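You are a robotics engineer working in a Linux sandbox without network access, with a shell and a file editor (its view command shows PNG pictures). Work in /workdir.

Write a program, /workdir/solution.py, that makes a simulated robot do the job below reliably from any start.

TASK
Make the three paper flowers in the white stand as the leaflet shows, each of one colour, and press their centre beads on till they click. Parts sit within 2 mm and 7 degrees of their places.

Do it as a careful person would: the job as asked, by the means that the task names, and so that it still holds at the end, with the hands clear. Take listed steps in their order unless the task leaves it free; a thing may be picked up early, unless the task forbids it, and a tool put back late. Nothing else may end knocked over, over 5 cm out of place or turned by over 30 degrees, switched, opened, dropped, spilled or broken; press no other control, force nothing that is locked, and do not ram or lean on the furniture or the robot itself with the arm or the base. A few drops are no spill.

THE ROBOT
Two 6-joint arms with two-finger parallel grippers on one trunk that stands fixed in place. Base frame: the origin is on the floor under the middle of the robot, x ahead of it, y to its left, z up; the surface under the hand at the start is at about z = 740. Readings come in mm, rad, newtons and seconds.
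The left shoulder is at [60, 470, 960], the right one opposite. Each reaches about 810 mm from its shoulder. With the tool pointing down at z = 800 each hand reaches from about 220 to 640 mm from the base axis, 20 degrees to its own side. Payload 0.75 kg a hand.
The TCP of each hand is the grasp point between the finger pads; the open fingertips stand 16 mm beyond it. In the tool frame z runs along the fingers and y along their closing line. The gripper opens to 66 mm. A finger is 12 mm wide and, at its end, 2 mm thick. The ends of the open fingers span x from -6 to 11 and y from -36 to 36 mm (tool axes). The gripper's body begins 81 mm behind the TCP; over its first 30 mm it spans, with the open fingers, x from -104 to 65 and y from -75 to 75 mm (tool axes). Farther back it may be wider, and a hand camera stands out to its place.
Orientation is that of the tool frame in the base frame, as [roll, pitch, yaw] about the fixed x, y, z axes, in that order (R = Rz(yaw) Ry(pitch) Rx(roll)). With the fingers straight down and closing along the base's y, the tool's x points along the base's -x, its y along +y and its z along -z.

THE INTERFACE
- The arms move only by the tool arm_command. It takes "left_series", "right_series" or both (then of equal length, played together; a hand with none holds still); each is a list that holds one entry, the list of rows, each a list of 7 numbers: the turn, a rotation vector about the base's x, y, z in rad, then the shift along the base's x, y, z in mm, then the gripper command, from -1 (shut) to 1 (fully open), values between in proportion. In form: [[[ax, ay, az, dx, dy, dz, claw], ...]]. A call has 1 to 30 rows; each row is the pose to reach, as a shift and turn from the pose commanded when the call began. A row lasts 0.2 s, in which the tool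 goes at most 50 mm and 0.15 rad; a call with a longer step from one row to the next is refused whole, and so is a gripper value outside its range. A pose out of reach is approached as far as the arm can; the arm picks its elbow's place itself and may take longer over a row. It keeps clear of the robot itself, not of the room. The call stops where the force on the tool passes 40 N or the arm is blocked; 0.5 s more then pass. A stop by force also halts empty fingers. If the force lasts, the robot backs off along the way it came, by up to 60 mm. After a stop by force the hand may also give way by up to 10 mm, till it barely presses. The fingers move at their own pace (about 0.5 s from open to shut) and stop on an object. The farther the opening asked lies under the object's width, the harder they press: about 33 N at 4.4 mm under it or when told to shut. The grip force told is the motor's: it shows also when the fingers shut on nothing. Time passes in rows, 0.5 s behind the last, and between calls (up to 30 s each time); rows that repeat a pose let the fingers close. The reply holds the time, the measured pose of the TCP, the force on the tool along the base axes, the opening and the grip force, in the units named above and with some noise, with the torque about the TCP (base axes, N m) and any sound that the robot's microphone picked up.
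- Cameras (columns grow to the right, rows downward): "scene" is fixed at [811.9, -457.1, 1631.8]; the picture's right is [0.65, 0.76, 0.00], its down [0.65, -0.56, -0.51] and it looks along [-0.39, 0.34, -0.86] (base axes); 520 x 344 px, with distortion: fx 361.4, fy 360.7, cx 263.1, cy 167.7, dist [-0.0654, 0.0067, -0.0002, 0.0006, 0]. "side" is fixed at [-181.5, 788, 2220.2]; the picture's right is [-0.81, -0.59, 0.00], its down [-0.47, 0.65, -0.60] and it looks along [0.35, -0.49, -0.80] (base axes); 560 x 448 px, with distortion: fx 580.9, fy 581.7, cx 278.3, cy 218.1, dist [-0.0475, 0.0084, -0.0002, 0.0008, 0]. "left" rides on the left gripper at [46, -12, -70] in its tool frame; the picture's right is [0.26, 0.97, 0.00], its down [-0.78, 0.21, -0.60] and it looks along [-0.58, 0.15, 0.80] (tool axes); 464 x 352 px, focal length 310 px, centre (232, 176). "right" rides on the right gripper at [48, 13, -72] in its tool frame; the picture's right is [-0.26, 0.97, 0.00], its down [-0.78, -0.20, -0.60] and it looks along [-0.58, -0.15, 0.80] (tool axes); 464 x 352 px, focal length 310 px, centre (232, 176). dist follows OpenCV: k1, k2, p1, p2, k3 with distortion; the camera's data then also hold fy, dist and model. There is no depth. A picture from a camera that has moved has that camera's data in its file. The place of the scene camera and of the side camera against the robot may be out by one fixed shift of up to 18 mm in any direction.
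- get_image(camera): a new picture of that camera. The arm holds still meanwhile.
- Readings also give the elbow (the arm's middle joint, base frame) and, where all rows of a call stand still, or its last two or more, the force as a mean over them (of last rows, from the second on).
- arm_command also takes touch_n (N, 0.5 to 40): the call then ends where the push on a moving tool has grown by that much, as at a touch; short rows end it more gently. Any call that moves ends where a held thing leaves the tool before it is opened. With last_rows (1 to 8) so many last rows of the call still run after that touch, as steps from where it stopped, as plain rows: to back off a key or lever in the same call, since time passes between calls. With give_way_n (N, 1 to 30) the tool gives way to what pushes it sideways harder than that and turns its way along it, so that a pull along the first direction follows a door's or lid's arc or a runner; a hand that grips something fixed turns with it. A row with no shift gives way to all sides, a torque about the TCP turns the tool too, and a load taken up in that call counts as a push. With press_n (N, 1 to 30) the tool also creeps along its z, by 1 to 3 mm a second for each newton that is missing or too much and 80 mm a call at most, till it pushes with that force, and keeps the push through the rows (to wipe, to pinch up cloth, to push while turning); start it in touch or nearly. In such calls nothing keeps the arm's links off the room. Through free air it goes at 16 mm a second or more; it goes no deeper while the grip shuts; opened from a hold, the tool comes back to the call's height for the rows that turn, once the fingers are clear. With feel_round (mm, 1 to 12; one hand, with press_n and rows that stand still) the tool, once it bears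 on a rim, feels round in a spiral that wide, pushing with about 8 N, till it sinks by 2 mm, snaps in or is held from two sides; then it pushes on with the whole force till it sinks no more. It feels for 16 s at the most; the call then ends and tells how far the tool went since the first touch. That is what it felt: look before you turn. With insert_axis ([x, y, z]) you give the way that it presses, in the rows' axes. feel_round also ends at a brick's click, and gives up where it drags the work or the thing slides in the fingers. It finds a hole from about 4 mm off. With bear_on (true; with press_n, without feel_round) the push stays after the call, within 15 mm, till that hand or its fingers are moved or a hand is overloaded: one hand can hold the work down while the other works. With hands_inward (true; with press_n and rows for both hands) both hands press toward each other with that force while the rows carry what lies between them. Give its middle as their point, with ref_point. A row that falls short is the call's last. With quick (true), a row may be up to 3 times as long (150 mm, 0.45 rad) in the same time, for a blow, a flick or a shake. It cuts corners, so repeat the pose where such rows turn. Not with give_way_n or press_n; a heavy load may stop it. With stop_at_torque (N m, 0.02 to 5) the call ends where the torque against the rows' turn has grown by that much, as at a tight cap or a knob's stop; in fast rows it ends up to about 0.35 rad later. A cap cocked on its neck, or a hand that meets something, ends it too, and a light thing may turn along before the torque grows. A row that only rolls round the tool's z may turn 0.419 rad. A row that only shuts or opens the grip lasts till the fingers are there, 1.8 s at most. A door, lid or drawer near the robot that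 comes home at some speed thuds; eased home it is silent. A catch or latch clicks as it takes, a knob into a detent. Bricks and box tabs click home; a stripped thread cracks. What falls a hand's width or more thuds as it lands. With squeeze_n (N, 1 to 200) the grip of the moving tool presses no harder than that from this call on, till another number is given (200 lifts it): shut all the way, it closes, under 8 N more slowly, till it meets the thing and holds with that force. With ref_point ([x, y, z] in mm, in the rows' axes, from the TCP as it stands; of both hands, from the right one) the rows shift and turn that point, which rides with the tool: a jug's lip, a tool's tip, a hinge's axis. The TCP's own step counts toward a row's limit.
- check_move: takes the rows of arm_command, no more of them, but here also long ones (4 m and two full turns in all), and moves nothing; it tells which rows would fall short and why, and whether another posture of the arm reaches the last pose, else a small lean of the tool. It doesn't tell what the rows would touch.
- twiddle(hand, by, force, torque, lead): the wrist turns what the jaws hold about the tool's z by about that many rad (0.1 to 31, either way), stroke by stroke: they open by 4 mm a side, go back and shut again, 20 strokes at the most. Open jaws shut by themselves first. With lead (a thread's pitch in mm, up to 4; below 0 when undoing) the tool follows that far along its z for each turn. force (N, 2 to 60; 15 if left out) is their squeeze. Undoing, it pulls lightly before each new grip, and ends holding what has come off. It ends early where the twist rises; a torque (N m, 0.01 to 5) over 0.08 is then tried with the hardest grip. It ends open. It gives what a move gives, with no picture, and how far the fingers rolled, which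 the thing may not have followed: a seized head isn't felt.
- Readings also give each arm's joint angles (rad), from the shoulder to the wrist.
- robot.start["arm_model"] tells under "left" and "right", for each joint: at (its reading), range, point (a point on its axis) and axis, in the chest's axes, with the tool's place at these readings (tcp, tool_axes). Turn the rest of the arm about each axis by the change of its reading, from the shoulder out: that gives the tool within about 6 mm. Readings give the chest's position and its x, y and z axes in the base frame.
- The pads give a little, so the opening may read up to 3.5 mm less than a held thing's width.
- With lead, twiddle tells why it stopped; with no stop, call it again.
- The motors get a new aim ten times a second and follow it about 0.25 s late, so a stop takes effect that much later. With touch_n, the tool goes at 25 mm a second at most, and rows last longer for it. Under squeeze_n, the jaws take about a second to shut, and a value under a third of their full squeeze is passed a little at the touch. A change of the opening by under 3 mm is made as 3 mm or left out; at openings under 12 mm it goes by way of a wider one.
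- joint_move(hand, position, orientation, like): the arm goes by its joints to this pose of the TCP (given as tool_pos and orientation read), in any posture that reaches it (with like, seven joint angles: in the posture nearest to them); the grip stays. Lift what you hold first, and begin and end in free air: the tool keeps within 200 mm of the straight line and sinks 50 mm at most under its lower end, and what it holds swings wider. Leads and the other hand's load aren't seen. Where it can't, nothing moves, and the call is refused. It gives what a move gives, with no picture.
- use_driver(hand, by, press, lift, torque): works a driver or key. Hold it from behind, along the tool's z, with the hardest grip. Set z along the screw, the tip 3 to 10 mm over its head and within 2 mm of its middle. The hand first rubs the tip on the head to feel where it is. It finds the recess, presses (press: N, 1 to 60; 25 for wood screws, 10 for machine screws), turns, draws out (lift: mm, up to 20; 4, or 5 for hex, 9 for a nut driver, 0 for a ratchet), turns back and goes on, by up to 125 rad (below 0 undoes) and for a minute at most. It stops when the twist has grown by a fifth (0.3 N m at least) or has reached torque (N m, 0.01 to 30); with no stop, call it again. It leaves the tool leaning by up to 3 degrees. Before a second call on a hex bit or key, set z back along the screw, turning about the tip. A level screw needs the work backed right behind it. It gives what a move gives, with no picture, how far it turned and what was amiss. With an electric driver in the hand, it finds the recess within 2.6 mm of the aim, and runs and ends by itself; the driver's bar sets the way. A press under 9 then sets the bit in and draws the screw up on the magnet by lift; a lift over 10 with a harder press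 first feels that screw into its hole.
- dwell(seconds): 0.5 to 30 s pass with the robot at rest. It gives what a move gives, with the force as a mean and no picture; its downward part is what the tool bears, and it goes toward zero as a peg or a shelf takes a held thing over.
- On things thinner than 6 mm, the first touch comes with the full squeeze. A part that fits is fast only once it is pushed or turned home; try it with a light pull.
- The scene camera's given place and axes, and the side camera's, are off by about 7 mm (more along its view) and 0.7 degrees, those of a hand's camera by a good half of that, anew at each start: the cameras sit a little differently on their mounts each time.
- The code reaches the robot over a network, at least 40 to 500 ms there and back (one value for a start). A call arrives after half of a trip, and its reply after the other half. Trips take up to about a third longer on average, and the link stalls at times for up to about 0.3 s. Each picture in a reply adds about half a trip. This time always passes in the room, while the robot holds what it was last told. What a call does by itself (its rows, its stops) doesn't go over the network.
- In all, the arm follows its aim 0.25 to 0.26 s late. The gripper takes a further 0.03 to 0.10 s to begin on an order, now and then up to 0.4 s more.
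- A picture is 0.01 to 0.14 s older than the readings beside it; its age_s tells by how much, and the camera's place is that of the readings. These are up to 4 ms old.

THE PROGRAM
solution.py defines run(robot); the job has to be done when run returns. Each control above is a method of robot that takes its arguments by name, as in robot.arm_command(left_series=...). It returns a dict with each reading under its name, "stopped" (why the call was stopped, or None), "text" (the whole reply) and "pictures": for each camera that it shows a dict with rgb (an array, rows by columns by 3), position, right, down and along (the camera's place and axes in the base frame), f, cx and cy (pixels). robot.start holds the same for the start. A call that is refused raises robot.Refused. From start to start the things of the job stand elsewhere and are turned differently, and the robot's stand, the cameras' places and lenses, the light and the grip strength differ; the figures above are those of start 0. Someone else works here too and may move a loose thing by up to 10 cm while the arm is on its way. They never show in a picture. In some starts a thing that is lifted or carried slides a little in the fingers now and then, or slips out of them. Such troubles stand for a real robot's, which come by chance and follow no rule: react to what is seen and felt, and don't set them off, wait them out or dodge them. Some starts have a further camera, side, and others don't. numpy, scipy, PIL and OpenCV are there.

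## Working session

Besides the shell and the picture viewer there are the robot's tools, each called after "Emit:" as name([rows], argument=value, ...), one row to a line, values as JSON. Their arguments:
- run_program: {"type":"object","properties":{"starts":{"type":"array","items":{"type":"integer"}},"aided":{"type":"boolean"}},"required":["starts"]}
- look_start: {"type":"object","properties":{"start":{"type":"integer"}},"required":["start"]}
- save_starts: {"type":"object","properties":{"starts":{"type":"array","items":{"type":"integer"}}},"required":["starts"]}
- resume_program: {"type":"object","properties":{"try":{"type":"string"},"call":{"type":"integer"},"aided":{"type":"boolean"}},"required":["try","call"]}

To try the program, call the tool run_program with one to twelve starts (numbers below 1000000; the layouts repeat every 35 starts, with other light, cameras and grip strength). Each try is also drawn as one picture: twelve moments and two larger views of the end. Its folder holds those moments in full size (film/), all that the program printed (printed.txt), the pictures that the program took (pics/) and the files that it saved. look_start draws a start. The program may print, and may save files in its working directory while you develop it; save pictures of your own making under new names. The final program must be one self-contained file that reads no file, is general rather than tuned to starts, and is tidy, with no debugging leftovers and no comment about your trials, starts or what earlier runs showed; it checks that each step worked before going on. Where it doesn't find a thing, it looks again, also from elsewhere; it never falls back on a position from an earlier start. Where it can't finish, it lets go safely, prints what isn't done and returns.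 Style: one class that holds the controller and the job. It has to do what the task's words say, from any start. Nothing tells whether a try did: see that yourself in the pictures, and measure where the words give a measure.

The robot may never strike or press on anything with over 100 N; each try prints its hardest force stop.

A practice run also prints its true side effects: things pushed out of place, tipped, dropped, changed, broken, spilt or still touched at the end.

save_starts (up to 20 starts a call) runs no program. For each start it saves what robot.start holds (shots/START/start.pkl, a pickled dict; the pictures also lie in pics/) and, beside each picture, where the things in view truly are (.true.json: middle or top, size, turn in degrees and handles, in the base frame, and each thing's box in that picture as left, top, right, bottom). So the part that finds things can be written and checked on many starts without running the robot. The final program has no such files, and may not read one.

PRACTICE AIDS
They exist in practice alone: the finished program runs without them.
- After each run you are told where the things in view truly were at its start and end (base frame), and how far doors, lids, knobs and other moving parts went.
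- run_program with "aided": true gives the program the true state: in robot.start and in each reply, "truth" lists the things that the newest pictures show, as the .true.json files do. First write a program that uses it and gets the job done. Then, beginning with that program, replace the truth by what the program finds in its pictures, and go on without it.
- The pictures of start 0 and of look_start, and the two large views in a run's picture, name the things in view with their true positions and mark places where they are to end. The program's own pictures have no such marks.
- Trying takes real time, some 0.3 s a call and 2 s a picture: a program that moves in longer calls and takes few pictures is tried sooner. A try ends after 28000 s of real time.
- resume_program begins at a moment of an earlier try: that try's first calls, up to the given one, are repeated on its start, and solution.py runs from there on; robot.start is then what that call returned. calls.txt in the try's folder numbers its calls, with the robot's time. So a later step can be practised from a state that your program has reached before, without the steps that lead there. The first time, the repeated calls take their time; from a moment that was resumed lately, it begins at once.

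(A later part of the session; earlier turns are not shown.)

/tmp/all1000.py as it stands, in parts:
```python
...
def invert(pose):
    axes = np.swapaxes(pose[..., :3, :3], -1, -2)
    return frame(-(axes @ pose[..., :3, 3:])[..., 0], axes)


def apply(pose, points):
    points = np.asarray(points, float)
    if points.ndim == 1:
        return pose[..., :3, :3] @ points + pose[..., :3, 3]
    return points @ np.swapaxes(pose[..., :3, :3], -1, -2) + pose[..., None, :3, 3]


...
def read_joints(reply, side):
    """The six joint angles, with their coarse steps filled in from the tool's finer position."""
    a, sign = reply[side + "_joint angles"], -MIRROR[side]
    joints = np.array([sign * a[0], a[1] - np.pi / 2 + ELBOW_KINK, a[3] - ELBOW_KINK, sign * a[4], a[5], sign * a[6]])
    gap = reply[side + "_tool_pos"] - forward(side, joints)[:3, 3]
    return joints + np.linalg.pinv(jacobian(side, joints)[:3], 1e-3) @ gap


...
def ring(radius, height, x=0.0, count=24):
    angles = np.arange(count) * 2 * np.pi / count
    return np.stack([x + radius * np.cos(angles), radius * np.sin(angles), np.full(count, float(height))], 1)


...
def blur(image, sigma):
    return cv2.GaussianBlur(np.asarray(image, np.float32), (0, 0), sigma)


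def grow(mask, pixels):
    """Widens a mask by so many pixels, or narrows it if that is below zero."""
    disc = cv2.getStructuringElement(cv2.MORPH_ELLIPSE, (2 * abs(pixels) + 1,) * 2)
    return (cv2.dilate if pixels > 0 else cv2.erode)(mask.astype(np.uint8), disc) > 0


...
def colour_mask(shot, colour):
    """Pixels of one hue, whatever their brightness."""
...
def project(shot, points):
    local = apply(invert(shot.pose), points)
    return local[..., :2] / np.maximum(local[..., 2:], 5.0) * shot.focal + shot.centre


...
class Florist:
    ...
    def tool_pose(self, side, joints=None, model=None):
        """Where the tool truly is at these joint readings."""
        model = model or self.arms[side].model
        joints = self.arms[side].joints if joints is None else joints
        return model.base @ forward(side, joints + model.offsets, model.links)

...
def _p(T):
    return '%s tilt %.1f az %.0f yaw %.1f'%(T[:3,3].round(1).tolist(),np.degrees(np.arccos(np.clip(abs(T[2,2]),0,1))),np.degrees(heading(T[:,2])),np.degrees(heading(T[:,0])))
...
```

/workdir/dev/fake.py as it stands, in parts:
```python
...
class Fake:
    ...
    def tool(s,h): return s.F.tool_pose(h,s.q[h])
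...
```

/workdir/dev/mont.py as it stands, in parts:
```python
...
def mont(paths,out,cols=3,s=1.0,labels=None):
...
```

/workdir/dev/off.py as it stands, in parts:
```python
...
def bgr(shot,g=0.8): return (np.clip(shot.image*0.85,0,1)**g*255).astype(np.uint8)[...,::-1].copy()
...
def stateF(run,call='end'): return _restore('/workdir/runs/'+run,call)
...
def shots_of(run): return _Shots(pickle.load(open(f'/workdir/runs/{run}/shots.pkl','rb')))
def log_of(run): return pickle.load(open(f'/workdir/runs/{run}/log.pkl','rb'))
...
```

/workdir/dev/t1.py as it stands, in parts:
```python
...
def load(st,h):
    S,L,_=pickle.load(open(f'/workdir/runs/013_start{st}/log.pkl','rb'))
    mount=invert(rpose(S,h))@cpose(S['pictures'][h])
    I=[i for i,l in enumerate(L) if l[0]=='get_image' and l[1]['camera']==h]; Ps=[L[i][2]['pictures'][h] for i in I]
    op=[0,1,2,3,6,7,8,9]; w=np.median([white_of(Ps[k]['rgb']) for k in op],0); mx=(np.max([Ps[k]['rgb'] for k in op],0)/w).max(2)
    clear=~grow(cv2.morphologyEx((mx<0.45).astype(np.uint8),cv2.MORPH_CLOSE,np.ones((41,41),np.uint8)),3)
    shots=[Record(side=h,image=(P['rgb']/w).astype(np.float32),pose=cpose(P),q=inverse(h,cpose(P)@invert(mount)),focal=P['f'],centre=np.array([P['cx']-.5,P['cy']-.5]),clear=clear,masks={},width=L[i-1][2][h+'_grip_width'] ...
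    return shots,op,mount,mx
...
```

View /workdir/view/a.png

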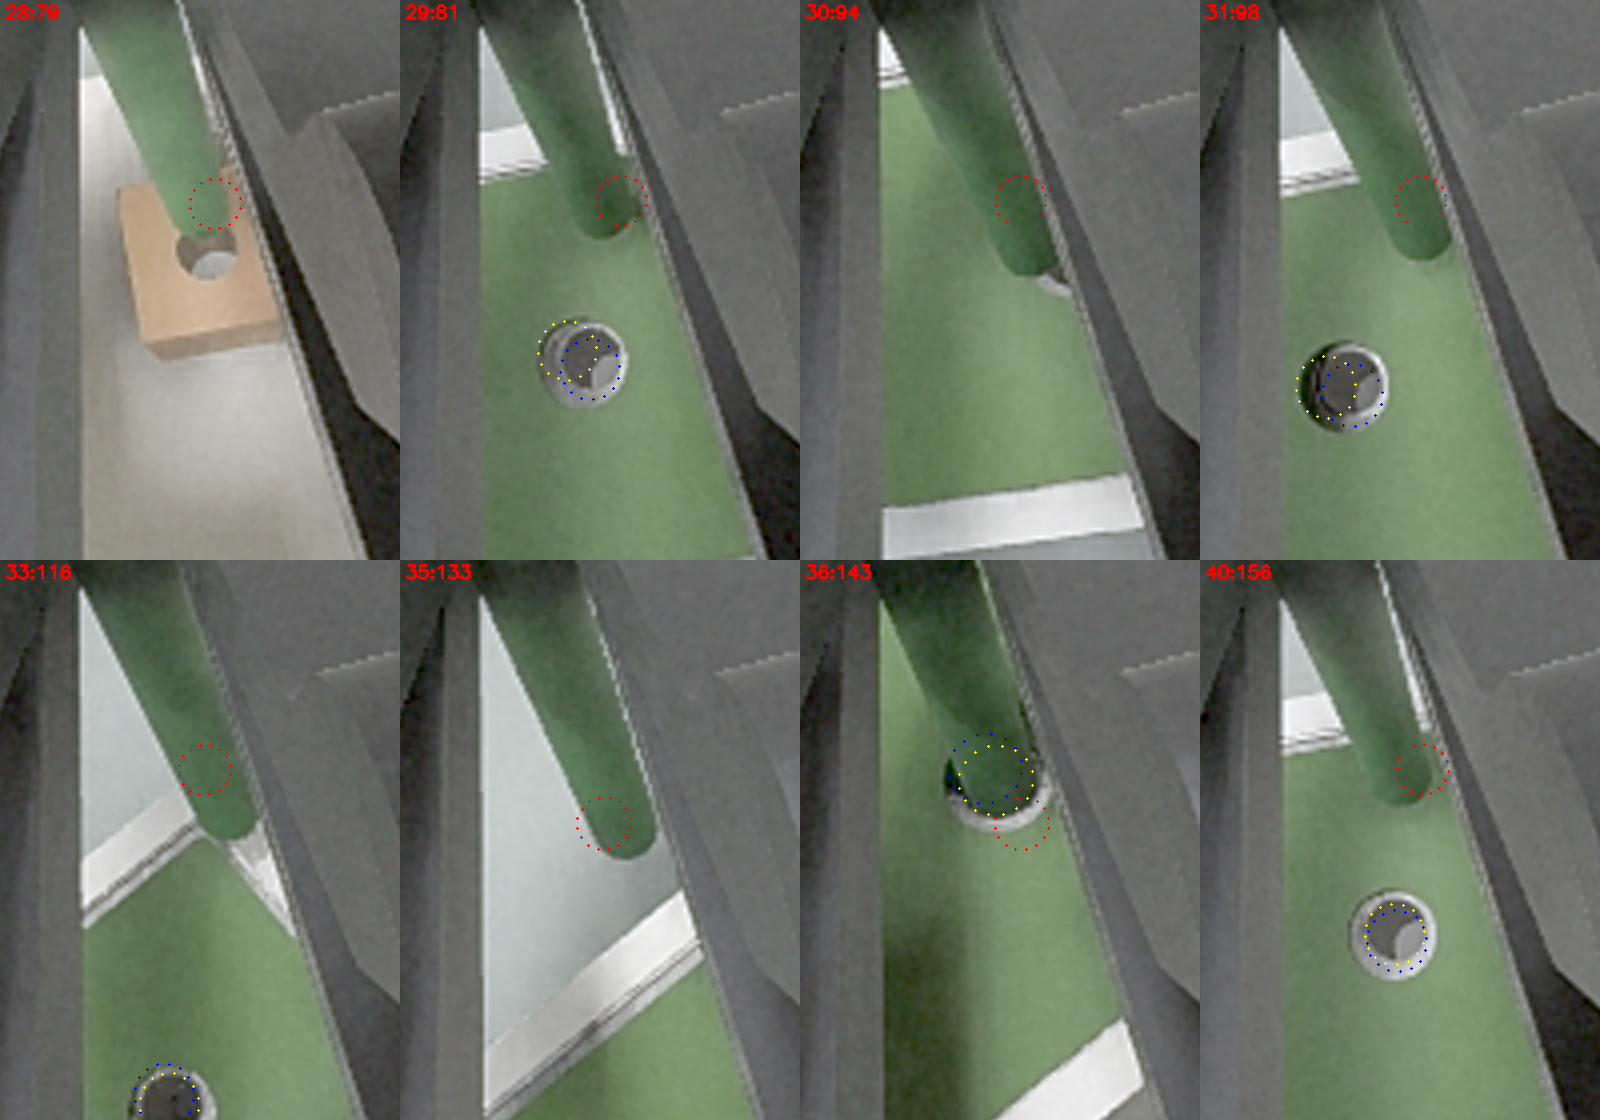

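```bash
cd /workdir; grep -h -E "card seat|card fits" runs/025_start*/trace.txt | sort | uniq | head -30; echo; cut -c1-170 runs/025_start1/trace.txt | grep -v '^loose' | head -24; echo; for s in 5 8; do echo "--- $s"; cut -c1-150 runs/025_start$s/trace.txt | grep -E '^(==|Trouble|plan|shut|lowered|planted|sight|put|check|  \[|A )' | head -60 | tail -52; done
```

```text
card fits [0.005, 0.055, 0.106, 0.246]
card fits [0.013, 0.115, 0.208, 0.326]
card fits [0.016, 0.111, 0.188, 0.324]
card fits [0.016, 0.123, 0.205, 0.349]
card fits [0.018, 0.071, 0.143, 0.246]
card fits [0.025, 0.085, 0.145, 0.271]
card fits [0.027, 0.126, 0.196, 0.354]
card fits [0.04, 0.108, 0.186, 0.324]
card fits [0.042, 0.119, 0.187, 0.318]
card fits [0.043, 0.118, 0.186, 0.31]
card fits [0.044, 0.128, 0.193, 0.305]
card fits [0.046, 0.121, 0.194, 0.313]
card fits [0.046, 0.121, 0.195, 0.314]
card fits [0.05, 0.127, 0.194, 0.314]
card fits [0.052, 0.142, 0.202, 0.304]
card fits [0.055, 0.12, 0.186, 0.293]
card fits [0.148, 0.194, 0.236, 0.377]
card seat [-0.0, 0.3, 2.2] tilt 3.6 az -95 yaw 0.2 0.039495394
card seat [-0.2, -0.1, 0.3] tilt 1.4 az 94 yaw -0.2 0.00890793
card seat [-0.5, 0.6, 2.3] tilt 1.9 az -138 yaw -0.4 0.0049548284
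card seat [0.4, -0.1, 3.8] tilt 1.3 az 105 yaw -0.0 0.005978934
card seat [0.4, 0.1, 2.7] tilt 4.6 az 104 yaw 0.5 0.0052027064
card seat [0.7, 0.2, 3.6] tilt 2.6 az 99 yaw 0.7 0.0055218884
card seat [1.0, 3.3, 2.1] tilt 0.6 az -68 yaw 0.1 0.008515122

card fits [0.148, 0.194, 0.236, 0.377]
== call 45 t 80 card None
plan card right cost 2.0 take 0.2 grasp 4 direct
   pic 20 call 47 right pick
check card [331.6, -204.3, 756.0] tilt 0.0 az -152 yaw 89.1 -> [332.3, -203.4, 756.0] tilt 0.0 az 0 yaw 89.8 0.283
Trouble: the card isn't where it was.
== call 48 t 114 card None
   pic 21 call 50 right views_of
   pic 22 call 52 right views_of
card fits [0.052, 0.142, 0.202, 0.304]
== call 52 t 122 card None
plan card right cost 2.0 take 0.2 grasp 4 direct
   pic 23 call 54 right pick
check card [331.9, -203.8, 756.0] tilt 0.0 az -41 yaw 89.7 -> [332.3, -203.4, 756.0] tilt 0.0 az 0 yaw 89.7 0.321
Trouble: the card isn't where it was.
== call 55 t 133 card None
   pic 24 call 57 right views_of
   pic 25 call 59 right views_of
card fits [0.05, 0.127, 0.194, 0.314]
== call 59 t 141 card None
plan card right cost 2.0 take 0.2 grasp 4 direct
   pic 26 call 61 right pick
check card [332.3, -204.1, 756.0] tilt 0.0 az 68 yaw 89.7 -> [332.4, -203.3, 756.0] tilt 0.0 az 0 yaw 89.7 0.294
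Trouble: the card isn't where it was.

--- 5
== call 53 t 123 card None
sight [-0.1 -0.4  0. ]
sight [-0.4 -1.1  0. ]
lowered 0 [-0.4  0.7  0.3]
== call 69 t 158 stem pink
plan stem right cost 0.5 take 0.2 grasp 0 direct
shut stem right 7.0 miss [ 0.4  0.2 -0.4] [395.3, -381.4, 826.3] tilt 55.0 az -90 yaw -90.0
== call 77 t 173 stem pink
sight [ 0.9 -0.6  0. ]
lowered -14.0 [-0.2 -0.1 -0.2]
planted [0.1 0.8 0. ]
== call 96 t 214 stem purple
plan stem right cost 0.7 take 0.2 grasp 0 direct
shut stem right 6.8 miss [0.  0.2 0.4] [465.4, -382.0, 826.3] tilt 55.0 az -90 yaw -90.0
== call 104 t 230 stem purple
sight [-0.8 -0.1  0. ]
lowered -14.0 [-1.1  0.1 -0.9]
planted [-0.1 -0.1  0. ]
== call 121 t 267 stem yellow
plan stem right cost 0.6 take 0.3 grasp 0 direct
shut stem right 7.3 miss [ 0.6 -0.6 -0.1] [534.2, -382.0, 826.3] tilt 55.0 az -75 yaw -75.0
== call 129 t 286 stem yellow
sight [-0.5 -0.5  0. ]
sight [1.1 1.3 0. ]
lowered -14.0 [0.7 2.2 4.1]
Trouble: the stem missed its hole.
== call 146 t 322 stem yellow
sight [-0.5  0.3  0. ]
sight [-0.5 -0.9  0. ]
lowered -14.0 [1.3 0.6 2.6]
Trouble: the stem doesn't stand in its hole.
== call 171 t 369 stem yellow
== call 218 t 450 stem yellow
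Trouble: no grasp is found for a green stem.
== call 218 t 450 stem yellow
== call 223 t 466 stem yellow
Trouble: no grasp is found for a green stem.
== call 224 t 472 stem yellow
== call 229 t 482 stem yellow
Trouble: no grasp is found for a green stem.
== call 230 t 487 stem yellow
== call 235 t 497 stem yellow
Trouble: no grasp is found for a green stem.
== call 236 t 503 stem yellow
== call 241 t 512 stem yellow
Trouble: no grasp is found for a green stem.
== call 242 t 518 stem yellow
== call 247 t 528 stem yellow
Trouble: no grasp is found for a green stem.
== call 248 t 534 stem yellow
== call 253 t 544 stem yellow
Trouble: no grasp is found for a green stem.
--- 8
shut card right 53.7 miss [ 0.6 -0.1 -0.2] [382.3, -296.9, 768.1] tilt 30.0 az -90 yaw -90.4
== call 61 t 127 card None
sight [-0.6 -0.5  0. ]
sight [-0.1 -0.1  0. ]
lowered 0 [0.1 0.1 0.4]
== call 78 t 159 stem pink
plan stem right cost 0.8 take 0.2 grasp 0 direct
shut stem right 6.8 miss [0.2 0.5 0.1] [444.7, -385.2, 826.3] tilt 55.0 az -90 yaw -90.0
== call 87 t 178 stem pink
sight [-0.4  3.1  0. ]
lowered -14.0 [ 5.8  3.2 13.3]
Trouble: the stem missed its hole.
== call 103 t 208 stem pink
sight [0.1 1.1 0. ]
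lowered -14.0 [ 8.4  1.1 13.7]
Trouble: the stem missed its hole.
== call 120 t 234 stem pink
put down [497.7, -26.3, 766.0] tilt 0.0 az 0 yaw 68.9 [489.5, -26.7, 840.7] tilt 62.9 az -8 yaw -0.7 6.2
sight [0.7 1.5 0. ]
lowered -14.0 [4.5 0.7 8.9]
Trouble: the stem missed its hole.
== call 138 t 263 stem pink
put down [497.7, -26.3, 766.0] tilt 0.0 az 0 yaw 68.9 [495.7, -28.6, 833.0] tilt 63.4 az -8 yaw -1.5 6.2
sight [0.4 1.  0. ]
lowered -14.0 [2.8 0.9 6.9]
Trouble: the stem missed its hole.
== call 156 t 294 stem pink
put down [497.7, -26.3, 766.0] tilt 0.0 az 0 yaw 68.9 [500.0, -27.6, 824.7] tilt 64.7 az -7 yaw -5.1 6.3
sight [-0.2  2.9  0. ]
lowered -14.0 [-0.2  1.8  2.1]
Trouble: the stem doesn't stand in its hole.
== call 180 t 340 stem pink
plan stem right cost 0.8 take 0.3 grasp 0 direct
shut stem right 6.8 miss [-0.5 -0.6 -0.2] [512.8, -386.2, 826.3] tilt 55.0 az -75 yaw -75.0
== call 190 t 361 stem pink
sight [-0.3  1.2  0. ]
lowered -14.0 [-0.4 -0.7 -2.8]
planted [-0.1  0.4  0. ]
== call 209 t 397 stem purple
plan stem right cost 0.6 take 0.3 grasp 0 direct
shut stem right 6.9 miss [0.8 0.6 1.2] [582.3, -386.2, 826.3] tilt 55.0 az -75 yaw -75.0
== call 218 t 417 stem purple
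sight [1.5 0.9 0. ]
lowered -14.0 [-0.  -0.2 -1.1]
planted [ 1.4 -0.4  0. ]
== call 231 t 434 stem yellow
== call 235 t 440 stem yellow
plan stem right cost 9.6 take 2.3 grasp 12 relay
check stem [394.6, 2.0, 819.5] tilt 51.4 az -9 yaw 164.5 -> [401.5, 9.2, 823.1] tilt 53.2 az -20 yaw 164.5 0.034
Trouble: the stem isn't where it was.
== call 239 t 452 stem yellow
Trouble: no grasp is found for a green stem.
```

```bash
cd /workdir; cat > dev/z2.py <<'E'
exec(open('/workdir/dev/off.py').read())
out=[];lab=[]
for run,idx in (('025_start1',[20,21,23]),):
    S=shots_of(run)
    for i in idx:
        s=S[i]; im=bgr(s); m=colour_mask(s,'green'); b=im.copy(); b[m]=(0,0,255); out+=[im,b]; lab+=[str(i)]*2
        sm=blur(s.image,.8)+.015; r,bl=np.log(sm[...,0]/sm[...,1]),np.log(sm[...,2]/sm[...,1])
        from collections import Counter
        k=grow(grow(m,8),-12); print(i,'red',np.percentile(r[k],[5,50,95]),'blue',np.percentile(bl[k],[5,50,95]),'hue',np.degrees(np.percentile(np.arctan2(bl[k],r[k]),[5,50,95])),'g',np.percentile(sm[...,1][k],[5,50,95]), s.white)
for st in (0,3,5,8,14,26,33):
    S=shots_of('025_start%d'%st); i=[k for k in range(len(S)) if getattr(S.S[k],'by','')=='lay_card'][1]; s=S[i]; out.append(bgr(s)); lab.append('%d:%d'%(st,i))
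    m=colour_mask(s,'green'); sm=blur(s.image,.8)+.015; r,bl=np.log(sm[...,0]/sm[...,1]),np.log(sm[...,2]/sm[...,1]); k=grow(grow(m,8),-12)
    print(st,'red',np.percentile(r[k],[5,50,95]),'blue',np.percentile(bl[k],[5,50,95]),'hue',np.degrees(np.percentile(np.arctan2(bl[k],r[k]),[5,50,95])),'g',np.percentile(sm[...,1][k],[5,50,95]), s.white)
mont(out[:2]+out[6:],'view/a.png',3,1.3,lab[:2]+lab[6:])
E
python3 dev/z2.py; grep -E "card seat" runs/025_start*/trace.txt
```

```text
20 red [-0.26 -0.23 -0.18] blue [-0.63 -0.56 -0.49] hue [-114.72 -112.21 -109.04] g [0.34 0.44 0.5 ] [254.78 254.68 244.4 ]
21 red [-0.42 -0.23 -0.18] blue [-0.64 -0.56 -0.47] hue [-125.45 -112.41 -108.57] g [0.3  0.42 0.62] [254.78 254.68 244.4 ]
23 red [-0.26 -0.23 -0.18] blue [-0.64 -0.57 -0.5 ] hue [-114.65 -112.05 -108.89] g [0.3  0.38 0.44] [254.78 254.68 244.4 ]
0 red [-0.33 -0.3  -0.27] blue [-0.58 -0.51 -0.45] hue [-121.66 -120.35 -119.04] g [0.32 0.61 0.65] [218.64 215.72 198.24]
3 red [-0.33 -0.3  -0.28] blue [-0.58 -0.51 -0.46] hue [-123.01 -120.64 -118.38] g [0.33 0.49 0.57] [233.26 228.38 208.68]
5 red [-0.33 -0.3  -0.26] blue [-0.61 -0.53 -0.46] hue [-121.08 -119.22 -117.32] g [0.3  0.39 0.53] [217.74 207.59 181.68]
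8 red [-0.31 -0.29 -0.26] blue [-0.71 -0.53 -0.47] hue [-119.89 -118.7  -111.74] g [0.18 0.5  0.55] [228.29 216.2  189.4 ]
14 red [-0.51 -0.3  -0.27] blue [-0.58 -0.51 -0.45] hue [-131.67 -120.4  -118.84] g [0.31 0.38 0.49] [246.18 235.2  215.5 ]
26 red [-0.32 -0.29 -0.26] blue [-0.56 -0.49 -0.45] hue [-121.45 -120.37 -118.79] g [0.36 0.51 0.62] [246.02 243.48 235.94]
33 red [-0.31 -0.28 -0.24] blue [-0.6  -0.52 -0.38] hue [-122.59 -118.22 -116.16] g [0.16 0.28 0.35] [237.04 231.28 218.58]
runs/025_start0/trace.txt:card seat [0.4, -0.1, 3.8] tilt 1.3 az 105 yaw -0.0 0.005978934
runs/025_start14/trace.txt:card seat [-0.5, 0.6, 2.3] tilt 1.9 az -138 yaw -0.4 0.0049548284
runs/025_start26/trace.txt:card seat [0.4, 0.1, 2.7] tilt 4.6 az 104 yaw 0.5 0.0052027064
runs/025_start3/trace.txt:card seat [1.0, 3.3, 2.1] tilt 0.6 az -68 yaw 0.1 0.008515122
runs/025_start33/trace.txt:card seat [0.7, 0.2, 3.6] tilt 2.6 az 99 yaw 0.7 0.0055218884
runs/025_start5/trace.txt:card seat [-0.2, -0.1, 0.3] tilt 1.4 az 94 yaw -0.2 0.00890793
runs/025_start8/trace.txt:card seat [-0.0, 0.3, 2.2] tilt 3.6 az -95 yaw 0.2 0.039495394
```

View /workdir/view/a.png

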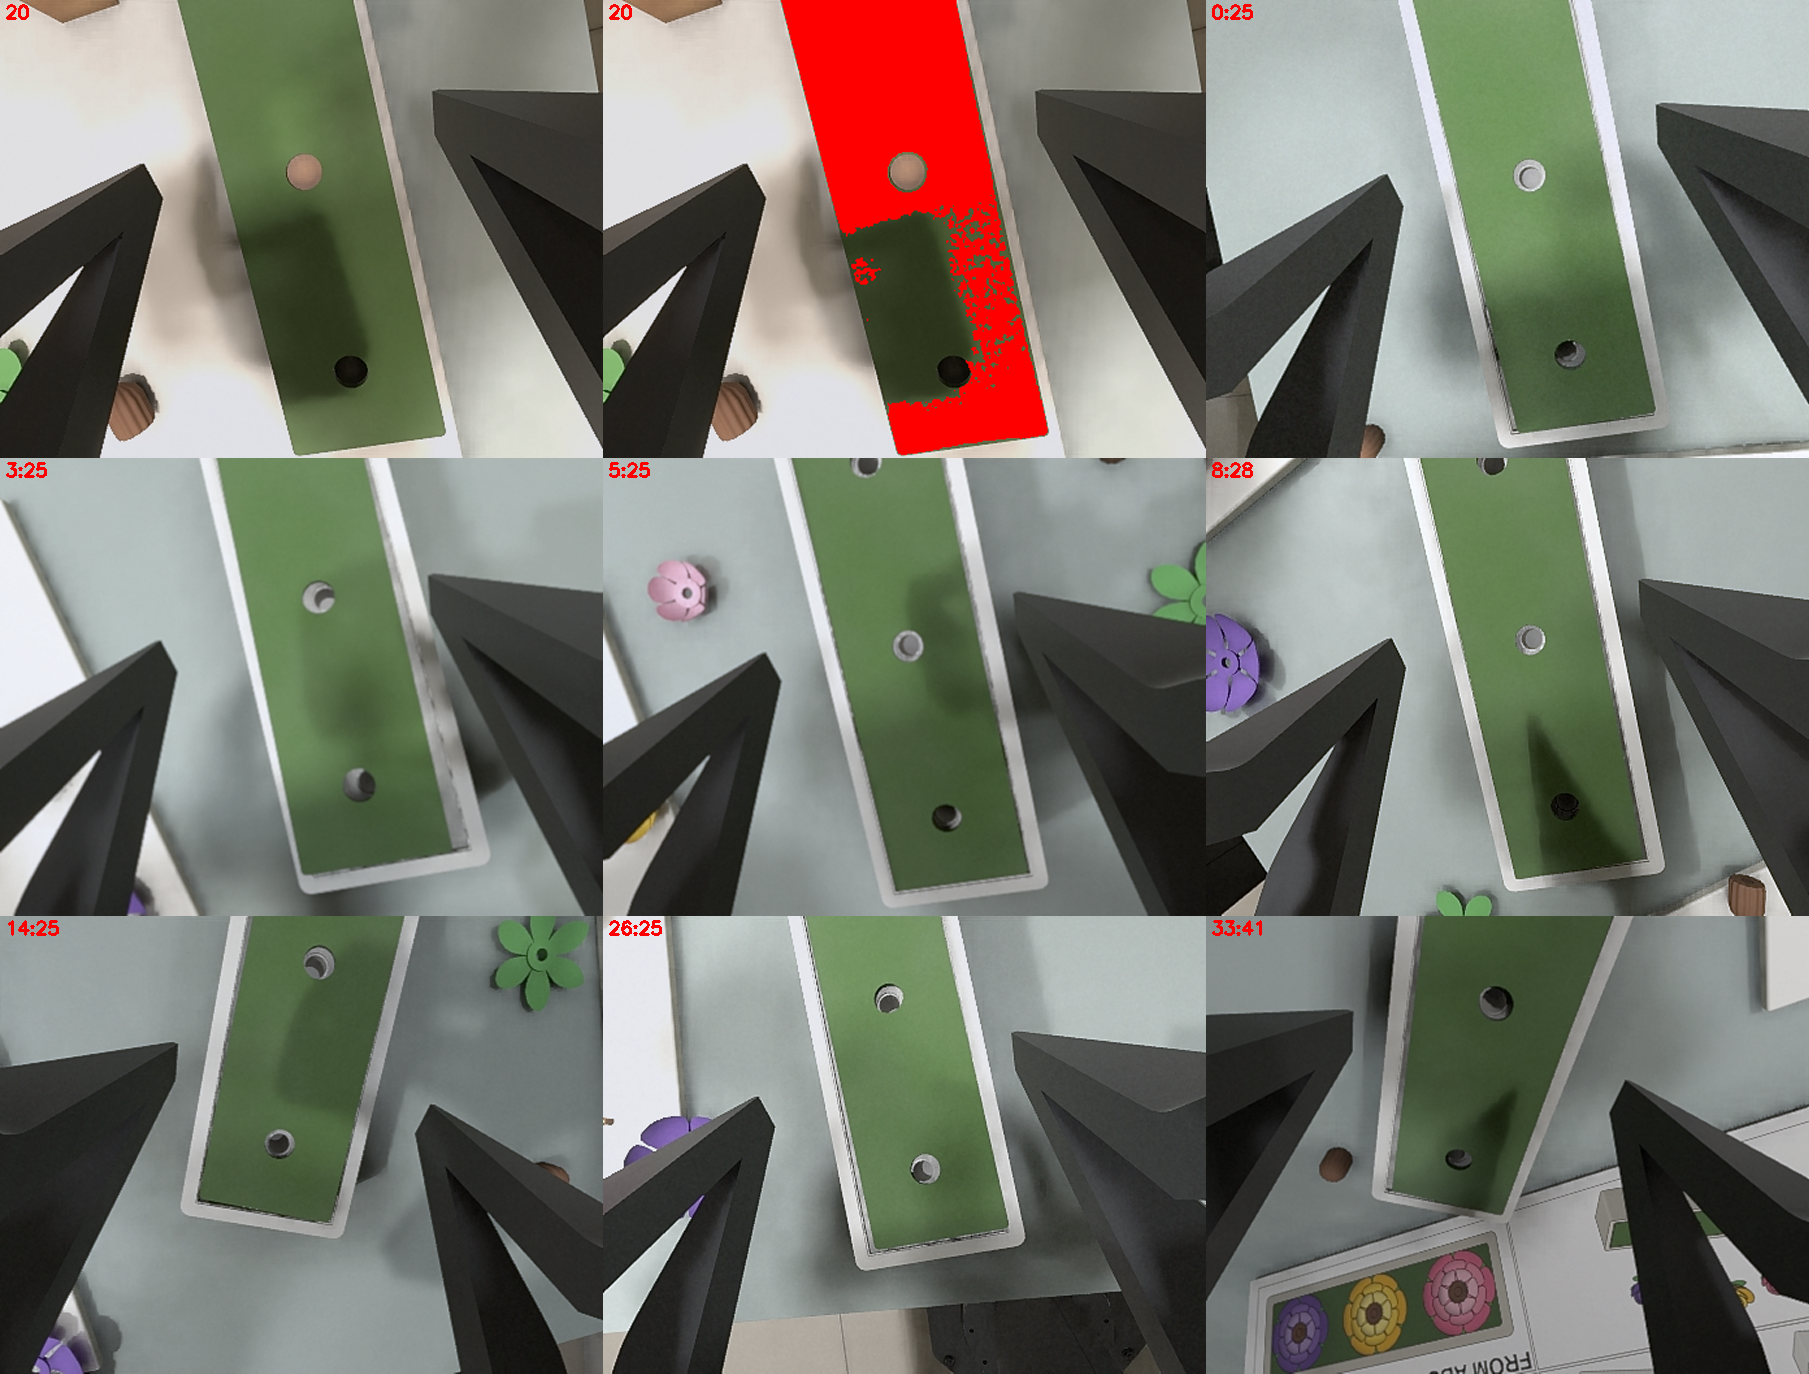

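```bash
cd /workdir; cat > dev/z3.py <<'E'
exec(open('/workdir/dev/off.py').read())
out=[];lab=[];K=2
for st in (3,33,26):
    run='025_start%d'%st; S=shots_of(run); M=pickle.load(open(f'runs/{run}/marks.pkl','rb')); ii=[k for k in range(len(S)) if getattr(S.S[k],'by','')=='lay_card']
    c=min(k for k in M if k!='end' and k>=S.S[ii[-1]].call); F=stateF(run,c)
    for i in ii[-3:-1]:
        s=S[i]; im=cv2.resize(bgr(s),None,fx=K,fy=K,interpolation=cv2.INTER_CUBIC)
        def poly(P,col): cv2.polylines(im,[np.int32((project(s,P)+.5)*K*16)],True,col,1,cv2.LINE_AA,4)
        poly(apply(F.stand.pose,[[-105,-34,0],[105,-34,0],[105,34,0],[-105,34,0]]),(255,0,0))
        for x in (-70,0,70): poly(apply(F.stand.pose,ring(4.1,-3.9,x)),(255,0,0))
        if s.held: poly(apply(s.tool@s.held[2],[[-98,-27,3],[98,-27,3],[98,27,3],[-98,27,3]]),(0,0,255)); print(st,_p(invert(F.stand.pose)@s.tool@s.held[2]))
        out.append(im[:,200:800]); lab.append('%d:%d'%(st,i))
    r=log_of(run)[1]; k=S.S[ii[-2]].call
    for n,a,b in r[k-6:k]:
        if 'right_tool_pos' in b: h=s.side; j=read_joints(b,h); T=F.tool_pose(h,j); print('   ',n,_p(invert(F.stand.pose)@T@S.S[ii[-3]].held[2]),b[h+'_grip_width'],b[h+'_ft_force'])
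mont([out[k] for k in (0,2,4,1,3,5)],'view/a.png',3,1,[lab[k] for k in (0,2,4,1,3,5)])
E
python3 dev/z3.py; grep -B14 "card seat" runs/025_start3/trace.txt | cut -c1-150
```

```text
3 [-2.3, -0.1, 17.5] tilt 0.2 az -7 yaw -0.2
    arm_command [-0.5, -0.3, 8.9] tilt 0.8 az 76 yaw -0.6 53.7 [1.5, 2.1, 1.2]
    arm_command [-0.4, -0.2, 4.5] tilt 0.6 az 71 yaw -0.4 53.7 [-7.7, -10.8, 4.1]
    arm_command [-0.2, -0.6, 3.3] tilt 0.6 az 71 yaw -0.4 65.5 [-3.3, -4.8, 2.4]
    arm_command [-1.2, -0.1, 52.3] tilt 0.7 az 34 yaw -0.6 65.6 [3.3, 5.9, -2.2]
33 [5.4, -0.5, 12.9] tilt 1.1 az -178 yaw -0.1
    arm_command [1.0, -0.6, 10.1] tilt 0.9 az -178 yaw -0.1 53.6 [-7.3, 6.5, -0.7]
    arm_command [0.8, -0.2, 7.7] tilt 0.1 az -173 yaw 0.3 53.6 [8.0, -6.1, -1.3]
    arm_command [0.6, -0.4, 4.0] tilt 0.2 az -1 yaw 0.3 53.6 [8.3, -6.0, -1.8]
    arm_command [0.7, 0.0, 4.0] tilt 0.2 az -29 yaw 0.3 65.5 [3.9, -3.5, -0.5]
    arm_command [2.9, -0.0, 49.8] tilt 0.4 az -178 yaw 0.2 65.5 [4.0, -2.0, -2.3]
26 [-1.4, 1.0, 21.4] tilt 0.2 az 172 yaw -179.8
    arm_command [0.7, 1.1, 7.5] tilt 0.1 az 7 yaw -179.2 53.5 [-1.4, -1.8, 1.7]
    arm_command [0.7, -0.1, 5.6] tilt 0.3 az 50 yaw -179.3 53.5 [-2.5, -10.4, 0.9]
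    arm_command [0.5, -0.3, 5.3] tilt 0.2 az 20 yaw -179.6 53.5 [-0.1, -0.1, 0.6]
    arm_command [0.4, -0.8, 6.0] tilt 0.3 az 34 yaw -179.7 66.1 [-0.5, -3.9, 1.3]
    arm_command [0.6, -0.8, 57.4] tilt 0.1 az 41 yaw -179.8 66.1 [4.4, 9.7, -1.9]
load card moved [-0.9 -0.1  0. ] turn [ 0.   0.  -0.2] miss 0.039 shown 0.63 53.7
hole score 1.65
sight [0.4 0.9 0. ]
travel right 830 2.0 135
   pic 23 call 56 right peek
load card moved [ 0.4 -0.1 -0. ] turn [0. 0. 0.] miss 0.043 shown 0.63 53.7
hole score 1.65
sight [0.6 1.3 0. ]
travel right 830 2.3 227
   pic 24 call 58 right lay_card
load card moved [-0.6  0.2  0. ] turn [ 0.   0.  -0.1] miss 0.022 shown 0.63 53.7
lowered 0 [-0.1  0.3  0.5]
   pic 25 call 63 right lay_card
   pic 26 call 65 right lay_card
card seat [1.0, 3.3, 2.1] tilt 0.6 az -68 yaw 0.1 0.008515122
```

View /workdir/view/a.png

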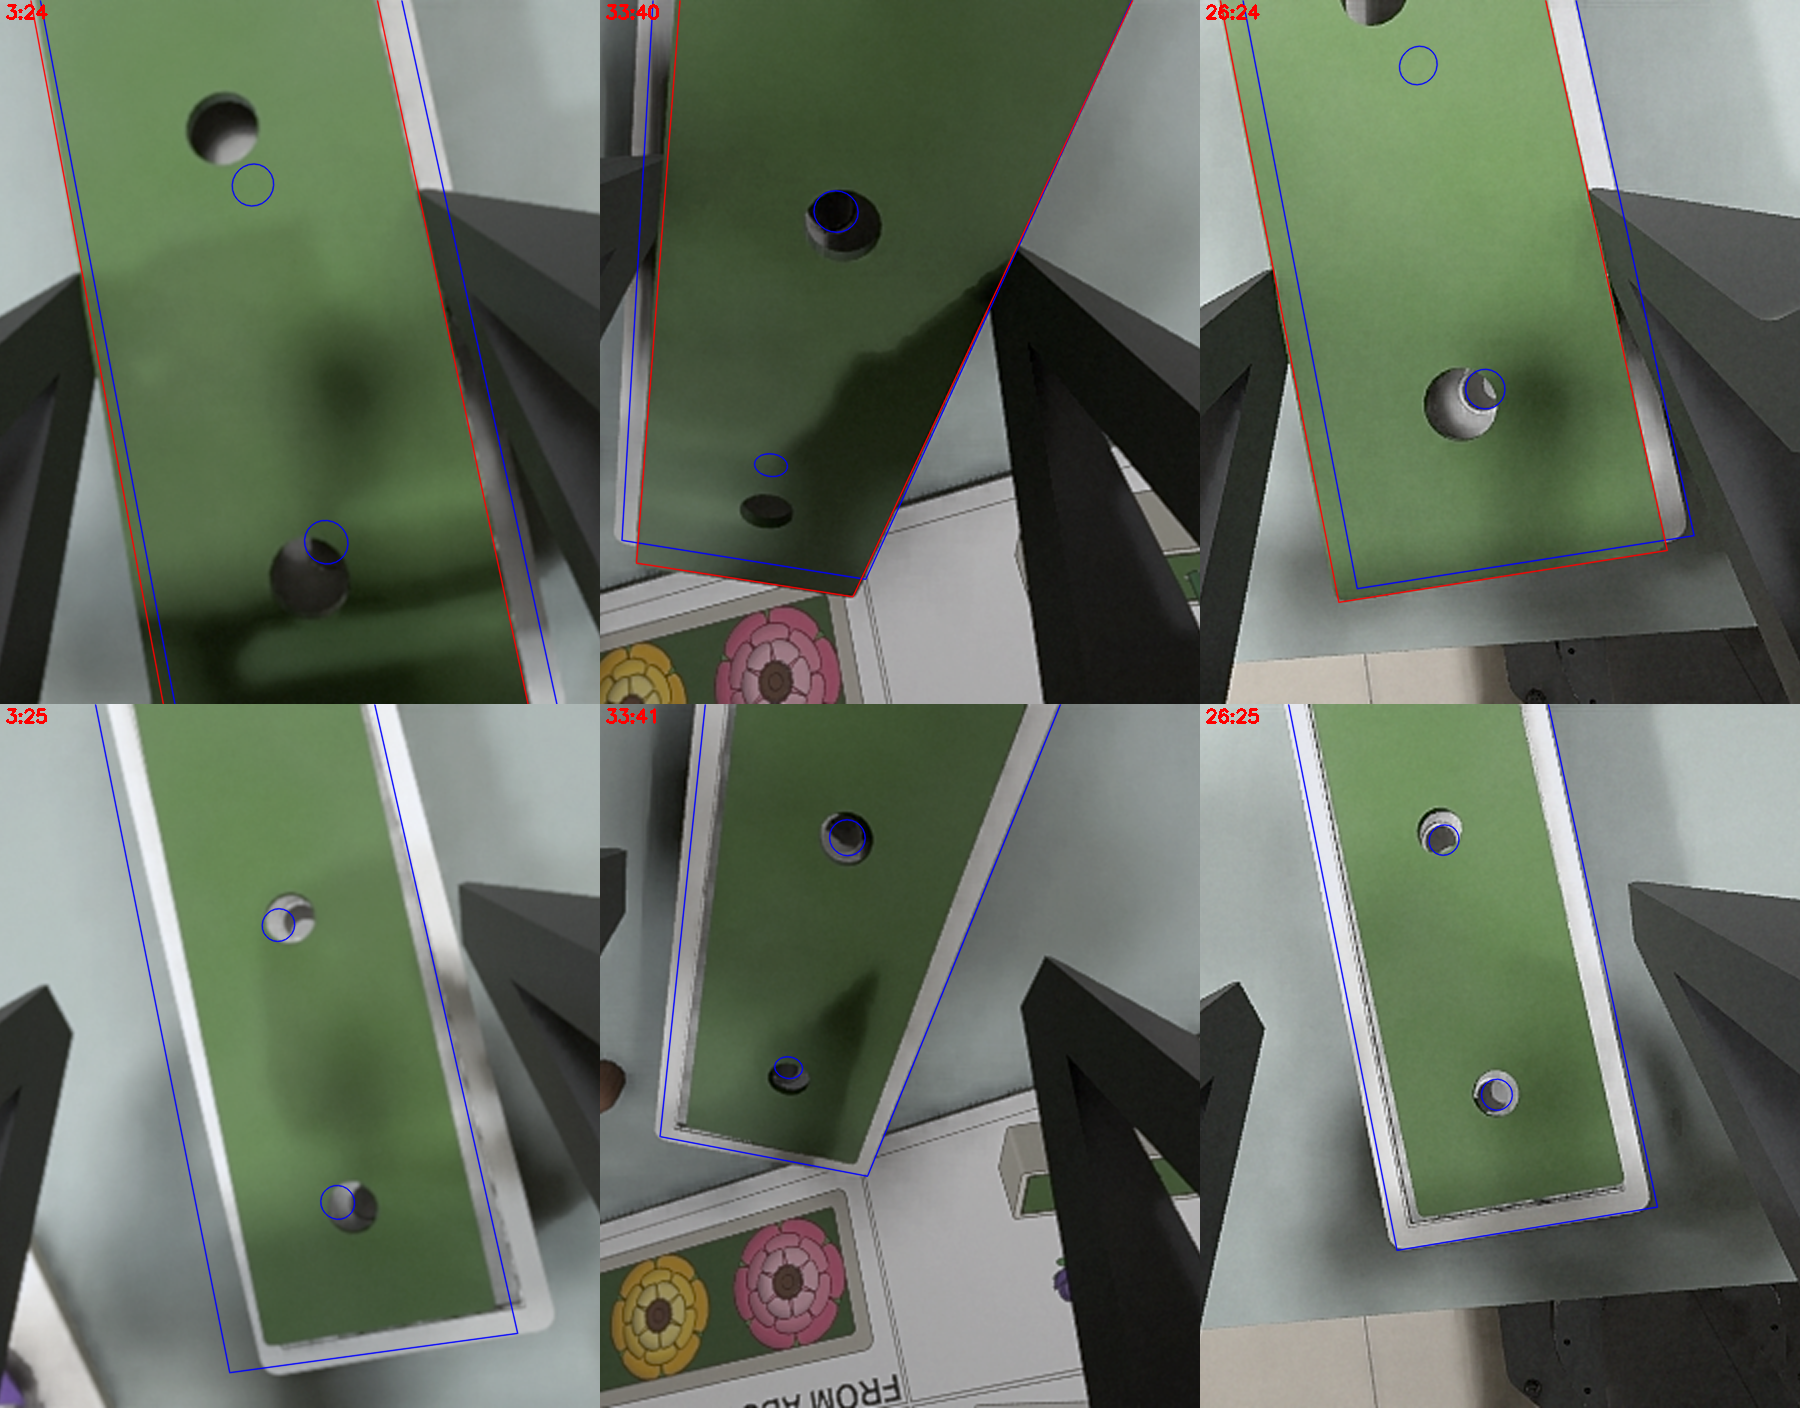

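```bash
cd /workdir; grep -h -E '^  \[' runs/025_start*/trace.txt | sed -E 's/^  \[[0-9]+\] //; s/[0-9.]+/N/g' | sort | uniq -c | sort -rn | head; grep -E "Trouble" runs/025_start33/trace.txt | uniq -c | head -12
cat > dev/z4.py <<'E'
exec(open('/workdir/dev/off.py').read())
def white2(ims,p):
    px=np.concatenate([cv2.blur(i,(5,5))[::2,::2].reshape(-1,3)[~grow(i.max(2)>250,3)[::2,::2].ravel()] for i in ims]); f=px.min(1)
    return np.median(px[f>=np.percentile(f,p)],0)
def hue(ims,w,h,lo=.3):
    H=[]
    for i in ims:
        sm=blur(i/w,1.2)+.015; r,b=np.log(sm[...,0]/sm[...,1]),np.log(sm[...,2]/sm[...,1]); a=np.degrees(np.arctan2(b,r)); k=grow((abs(a-h)<22)&(np.hypot(r,b)>lo)&(sm.max(2)>.2),-3); H.append(a[k])
    H=np.concatenate(H); return np.median(H).round(1) if len(H) else None
for st in (0,1,3,5,8,14,26,33):
    F=stateF('025_start%d'%st)
    for h,a in F.arms.items():
        ims=[(s.image*a.white).astype(np.float32) for s in F.overview if s.side==h]
        print(st,h,'sat %.3f'%np.mean([i.max(2)>250 for i in ims]),*[ '%s %s g %s p %s y %s|'%(w.round(),(w/w[1])[::2].round(3),hue(ims,w,-120),hue(ims,w,24,.2),hue(ims,w,-78)) for w in (a.white,white2(ims,96))])
E
python3 dev/z4.py
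```

```text
      1 right hand out of reach, approached as far as the arm can: row N (row N: the arm would meet the robot's body; short by N mm and N rad)
      2 Trouble: the stand's holes don't agree.
      2 Trouble: the stem missed its hole.
      1 Trouble: the stem doesn't stand in its hole.
      1 Trouble: the stem isn't where it was.
      1 Trouble: no grasp is found for a green stem.
      1 Trouble: the fingers missed the stem.
      1 Trouble: the stem isn't where it was.
      1 Trouble: the fingers missed the stem.
      2 Trouble: the stem isn't where it was.
      1 Trouble: no grasp is found for a green stem.
      1 Trouble: the stem isn't where it was.
0 left sat 0.006 [222. 209. 189.] [1.06 0.9 ] g -121.5 p 24.6 y -78.8| [227. 213. 192.] [1.06 0.9 ] g -121.6 p 24.8 y -78.8|
0 right sat 0.001 [219. 216. 198.] [1.01 0.92] g -120.3 p 20.9 y -64.1| [228. 225. 208.] [1.02 0.93] g -120.2 p 20.5 y -64.5|
1 left sat 0.165 [254. 254. 254.] [1. 1.] g -114.3 p 16.3 y -76.6| [235. 230. 211.] [1.02 0.92] g -122.0 p 23.9 y -77.2|
1 right sat 0.099 [255. 255. 244.] [1.   0.96] g -112.8 p 15.6 y -75.9| [234. 224. 203.] [1.04 0.91] g -118.9 p 20.8 y -77.9|
3 left sat 0.021 [239. 232. 217.] [1.03 0.94] g -122.2 p 24.7 y -78.1| [237. 230. 214.] [1.03 0.93] g -122.6 p 25.2 y -78.1|
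3 right sat 0.007 [233. 228. 209.] [1.02 0.91] g -120.3 p 21.7 y -64.0| [239. 235. 213.] [1.01 0.91] g -120.1 p 22.2 y -62.7|
5 left sat 0.025 [235. 229. 215.] [1.02 0.94] g -119.5 p 21.4 y -77.2| [238. 231. 215.] [1.03 0.93] g -120.5 p 22.2 y -77.5|
5 right sat 0.003 [218. 208. 182.] [1.05 0.88] g -120.0 p 21.0 y -76.0| [231. 222. 199.] [1.04 0.89] g -118.4 p 19.0 y -62.9|
8 left sat 0.011 [237. 234. 217.] [1.01 0.93] g -123.3 p 23.5 y -78.4| [241. 238. 219.] [1.01 0.92] g -123.7 p 24.0 y -78.4|
8 right sat 0.039 [228. 216. 189.] [1.06 0.88] g -119.1 p 21.1 y -74.3| [226. 213. 185.] [1.06 0.87] g -119.8 p 21.9 y -75.4|
14 left sat 0.032 [246. 235. 215.] [1.05 0.92] g -121.9 p 24.3 y -78.7| [242. 231. 211.] [1.05 0.92] g -122.1 p 24.4 y -78.8|
14 right sat 0.059 [252. 251. 238.] [1.   0.95] g -118.2 p 16.5 y -60.1| [238. 234. 215.] [1.02 0.92] g -121.0 p 19.0 y -78.1|
26 left sat 0.006 [225. 228. 223.] [0.99 0.98] g -123.1 p 23.9 y -77.4| [230. 233. 227.] [0.99 0.98] g -123.6 p 24.6 y -77.4|
26 right sat 0.025 [246. 243. 236.] [1.01 0.97] g -120.6 p 22.6 y -77.3| [238. 235. 226.] [1.01 0.96] g -121.3 p 23.5 y -77.5|
33 left sat 0.003 [237. 231. 219.] [1.02 0.94] g -120.9 p 23.4 y -78.3| [240. 234. 221.] [1.03 0.95] g -121.0 p 23.4 y -78.4|
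33 right sat 0.004 [229. 221. 210.] [1.03 0.95] g -119.4 p 20.2 y -76.5| [235. 227. 215.] [1.03 0.95] g -119.6 p 20.3 y -76.6|
```

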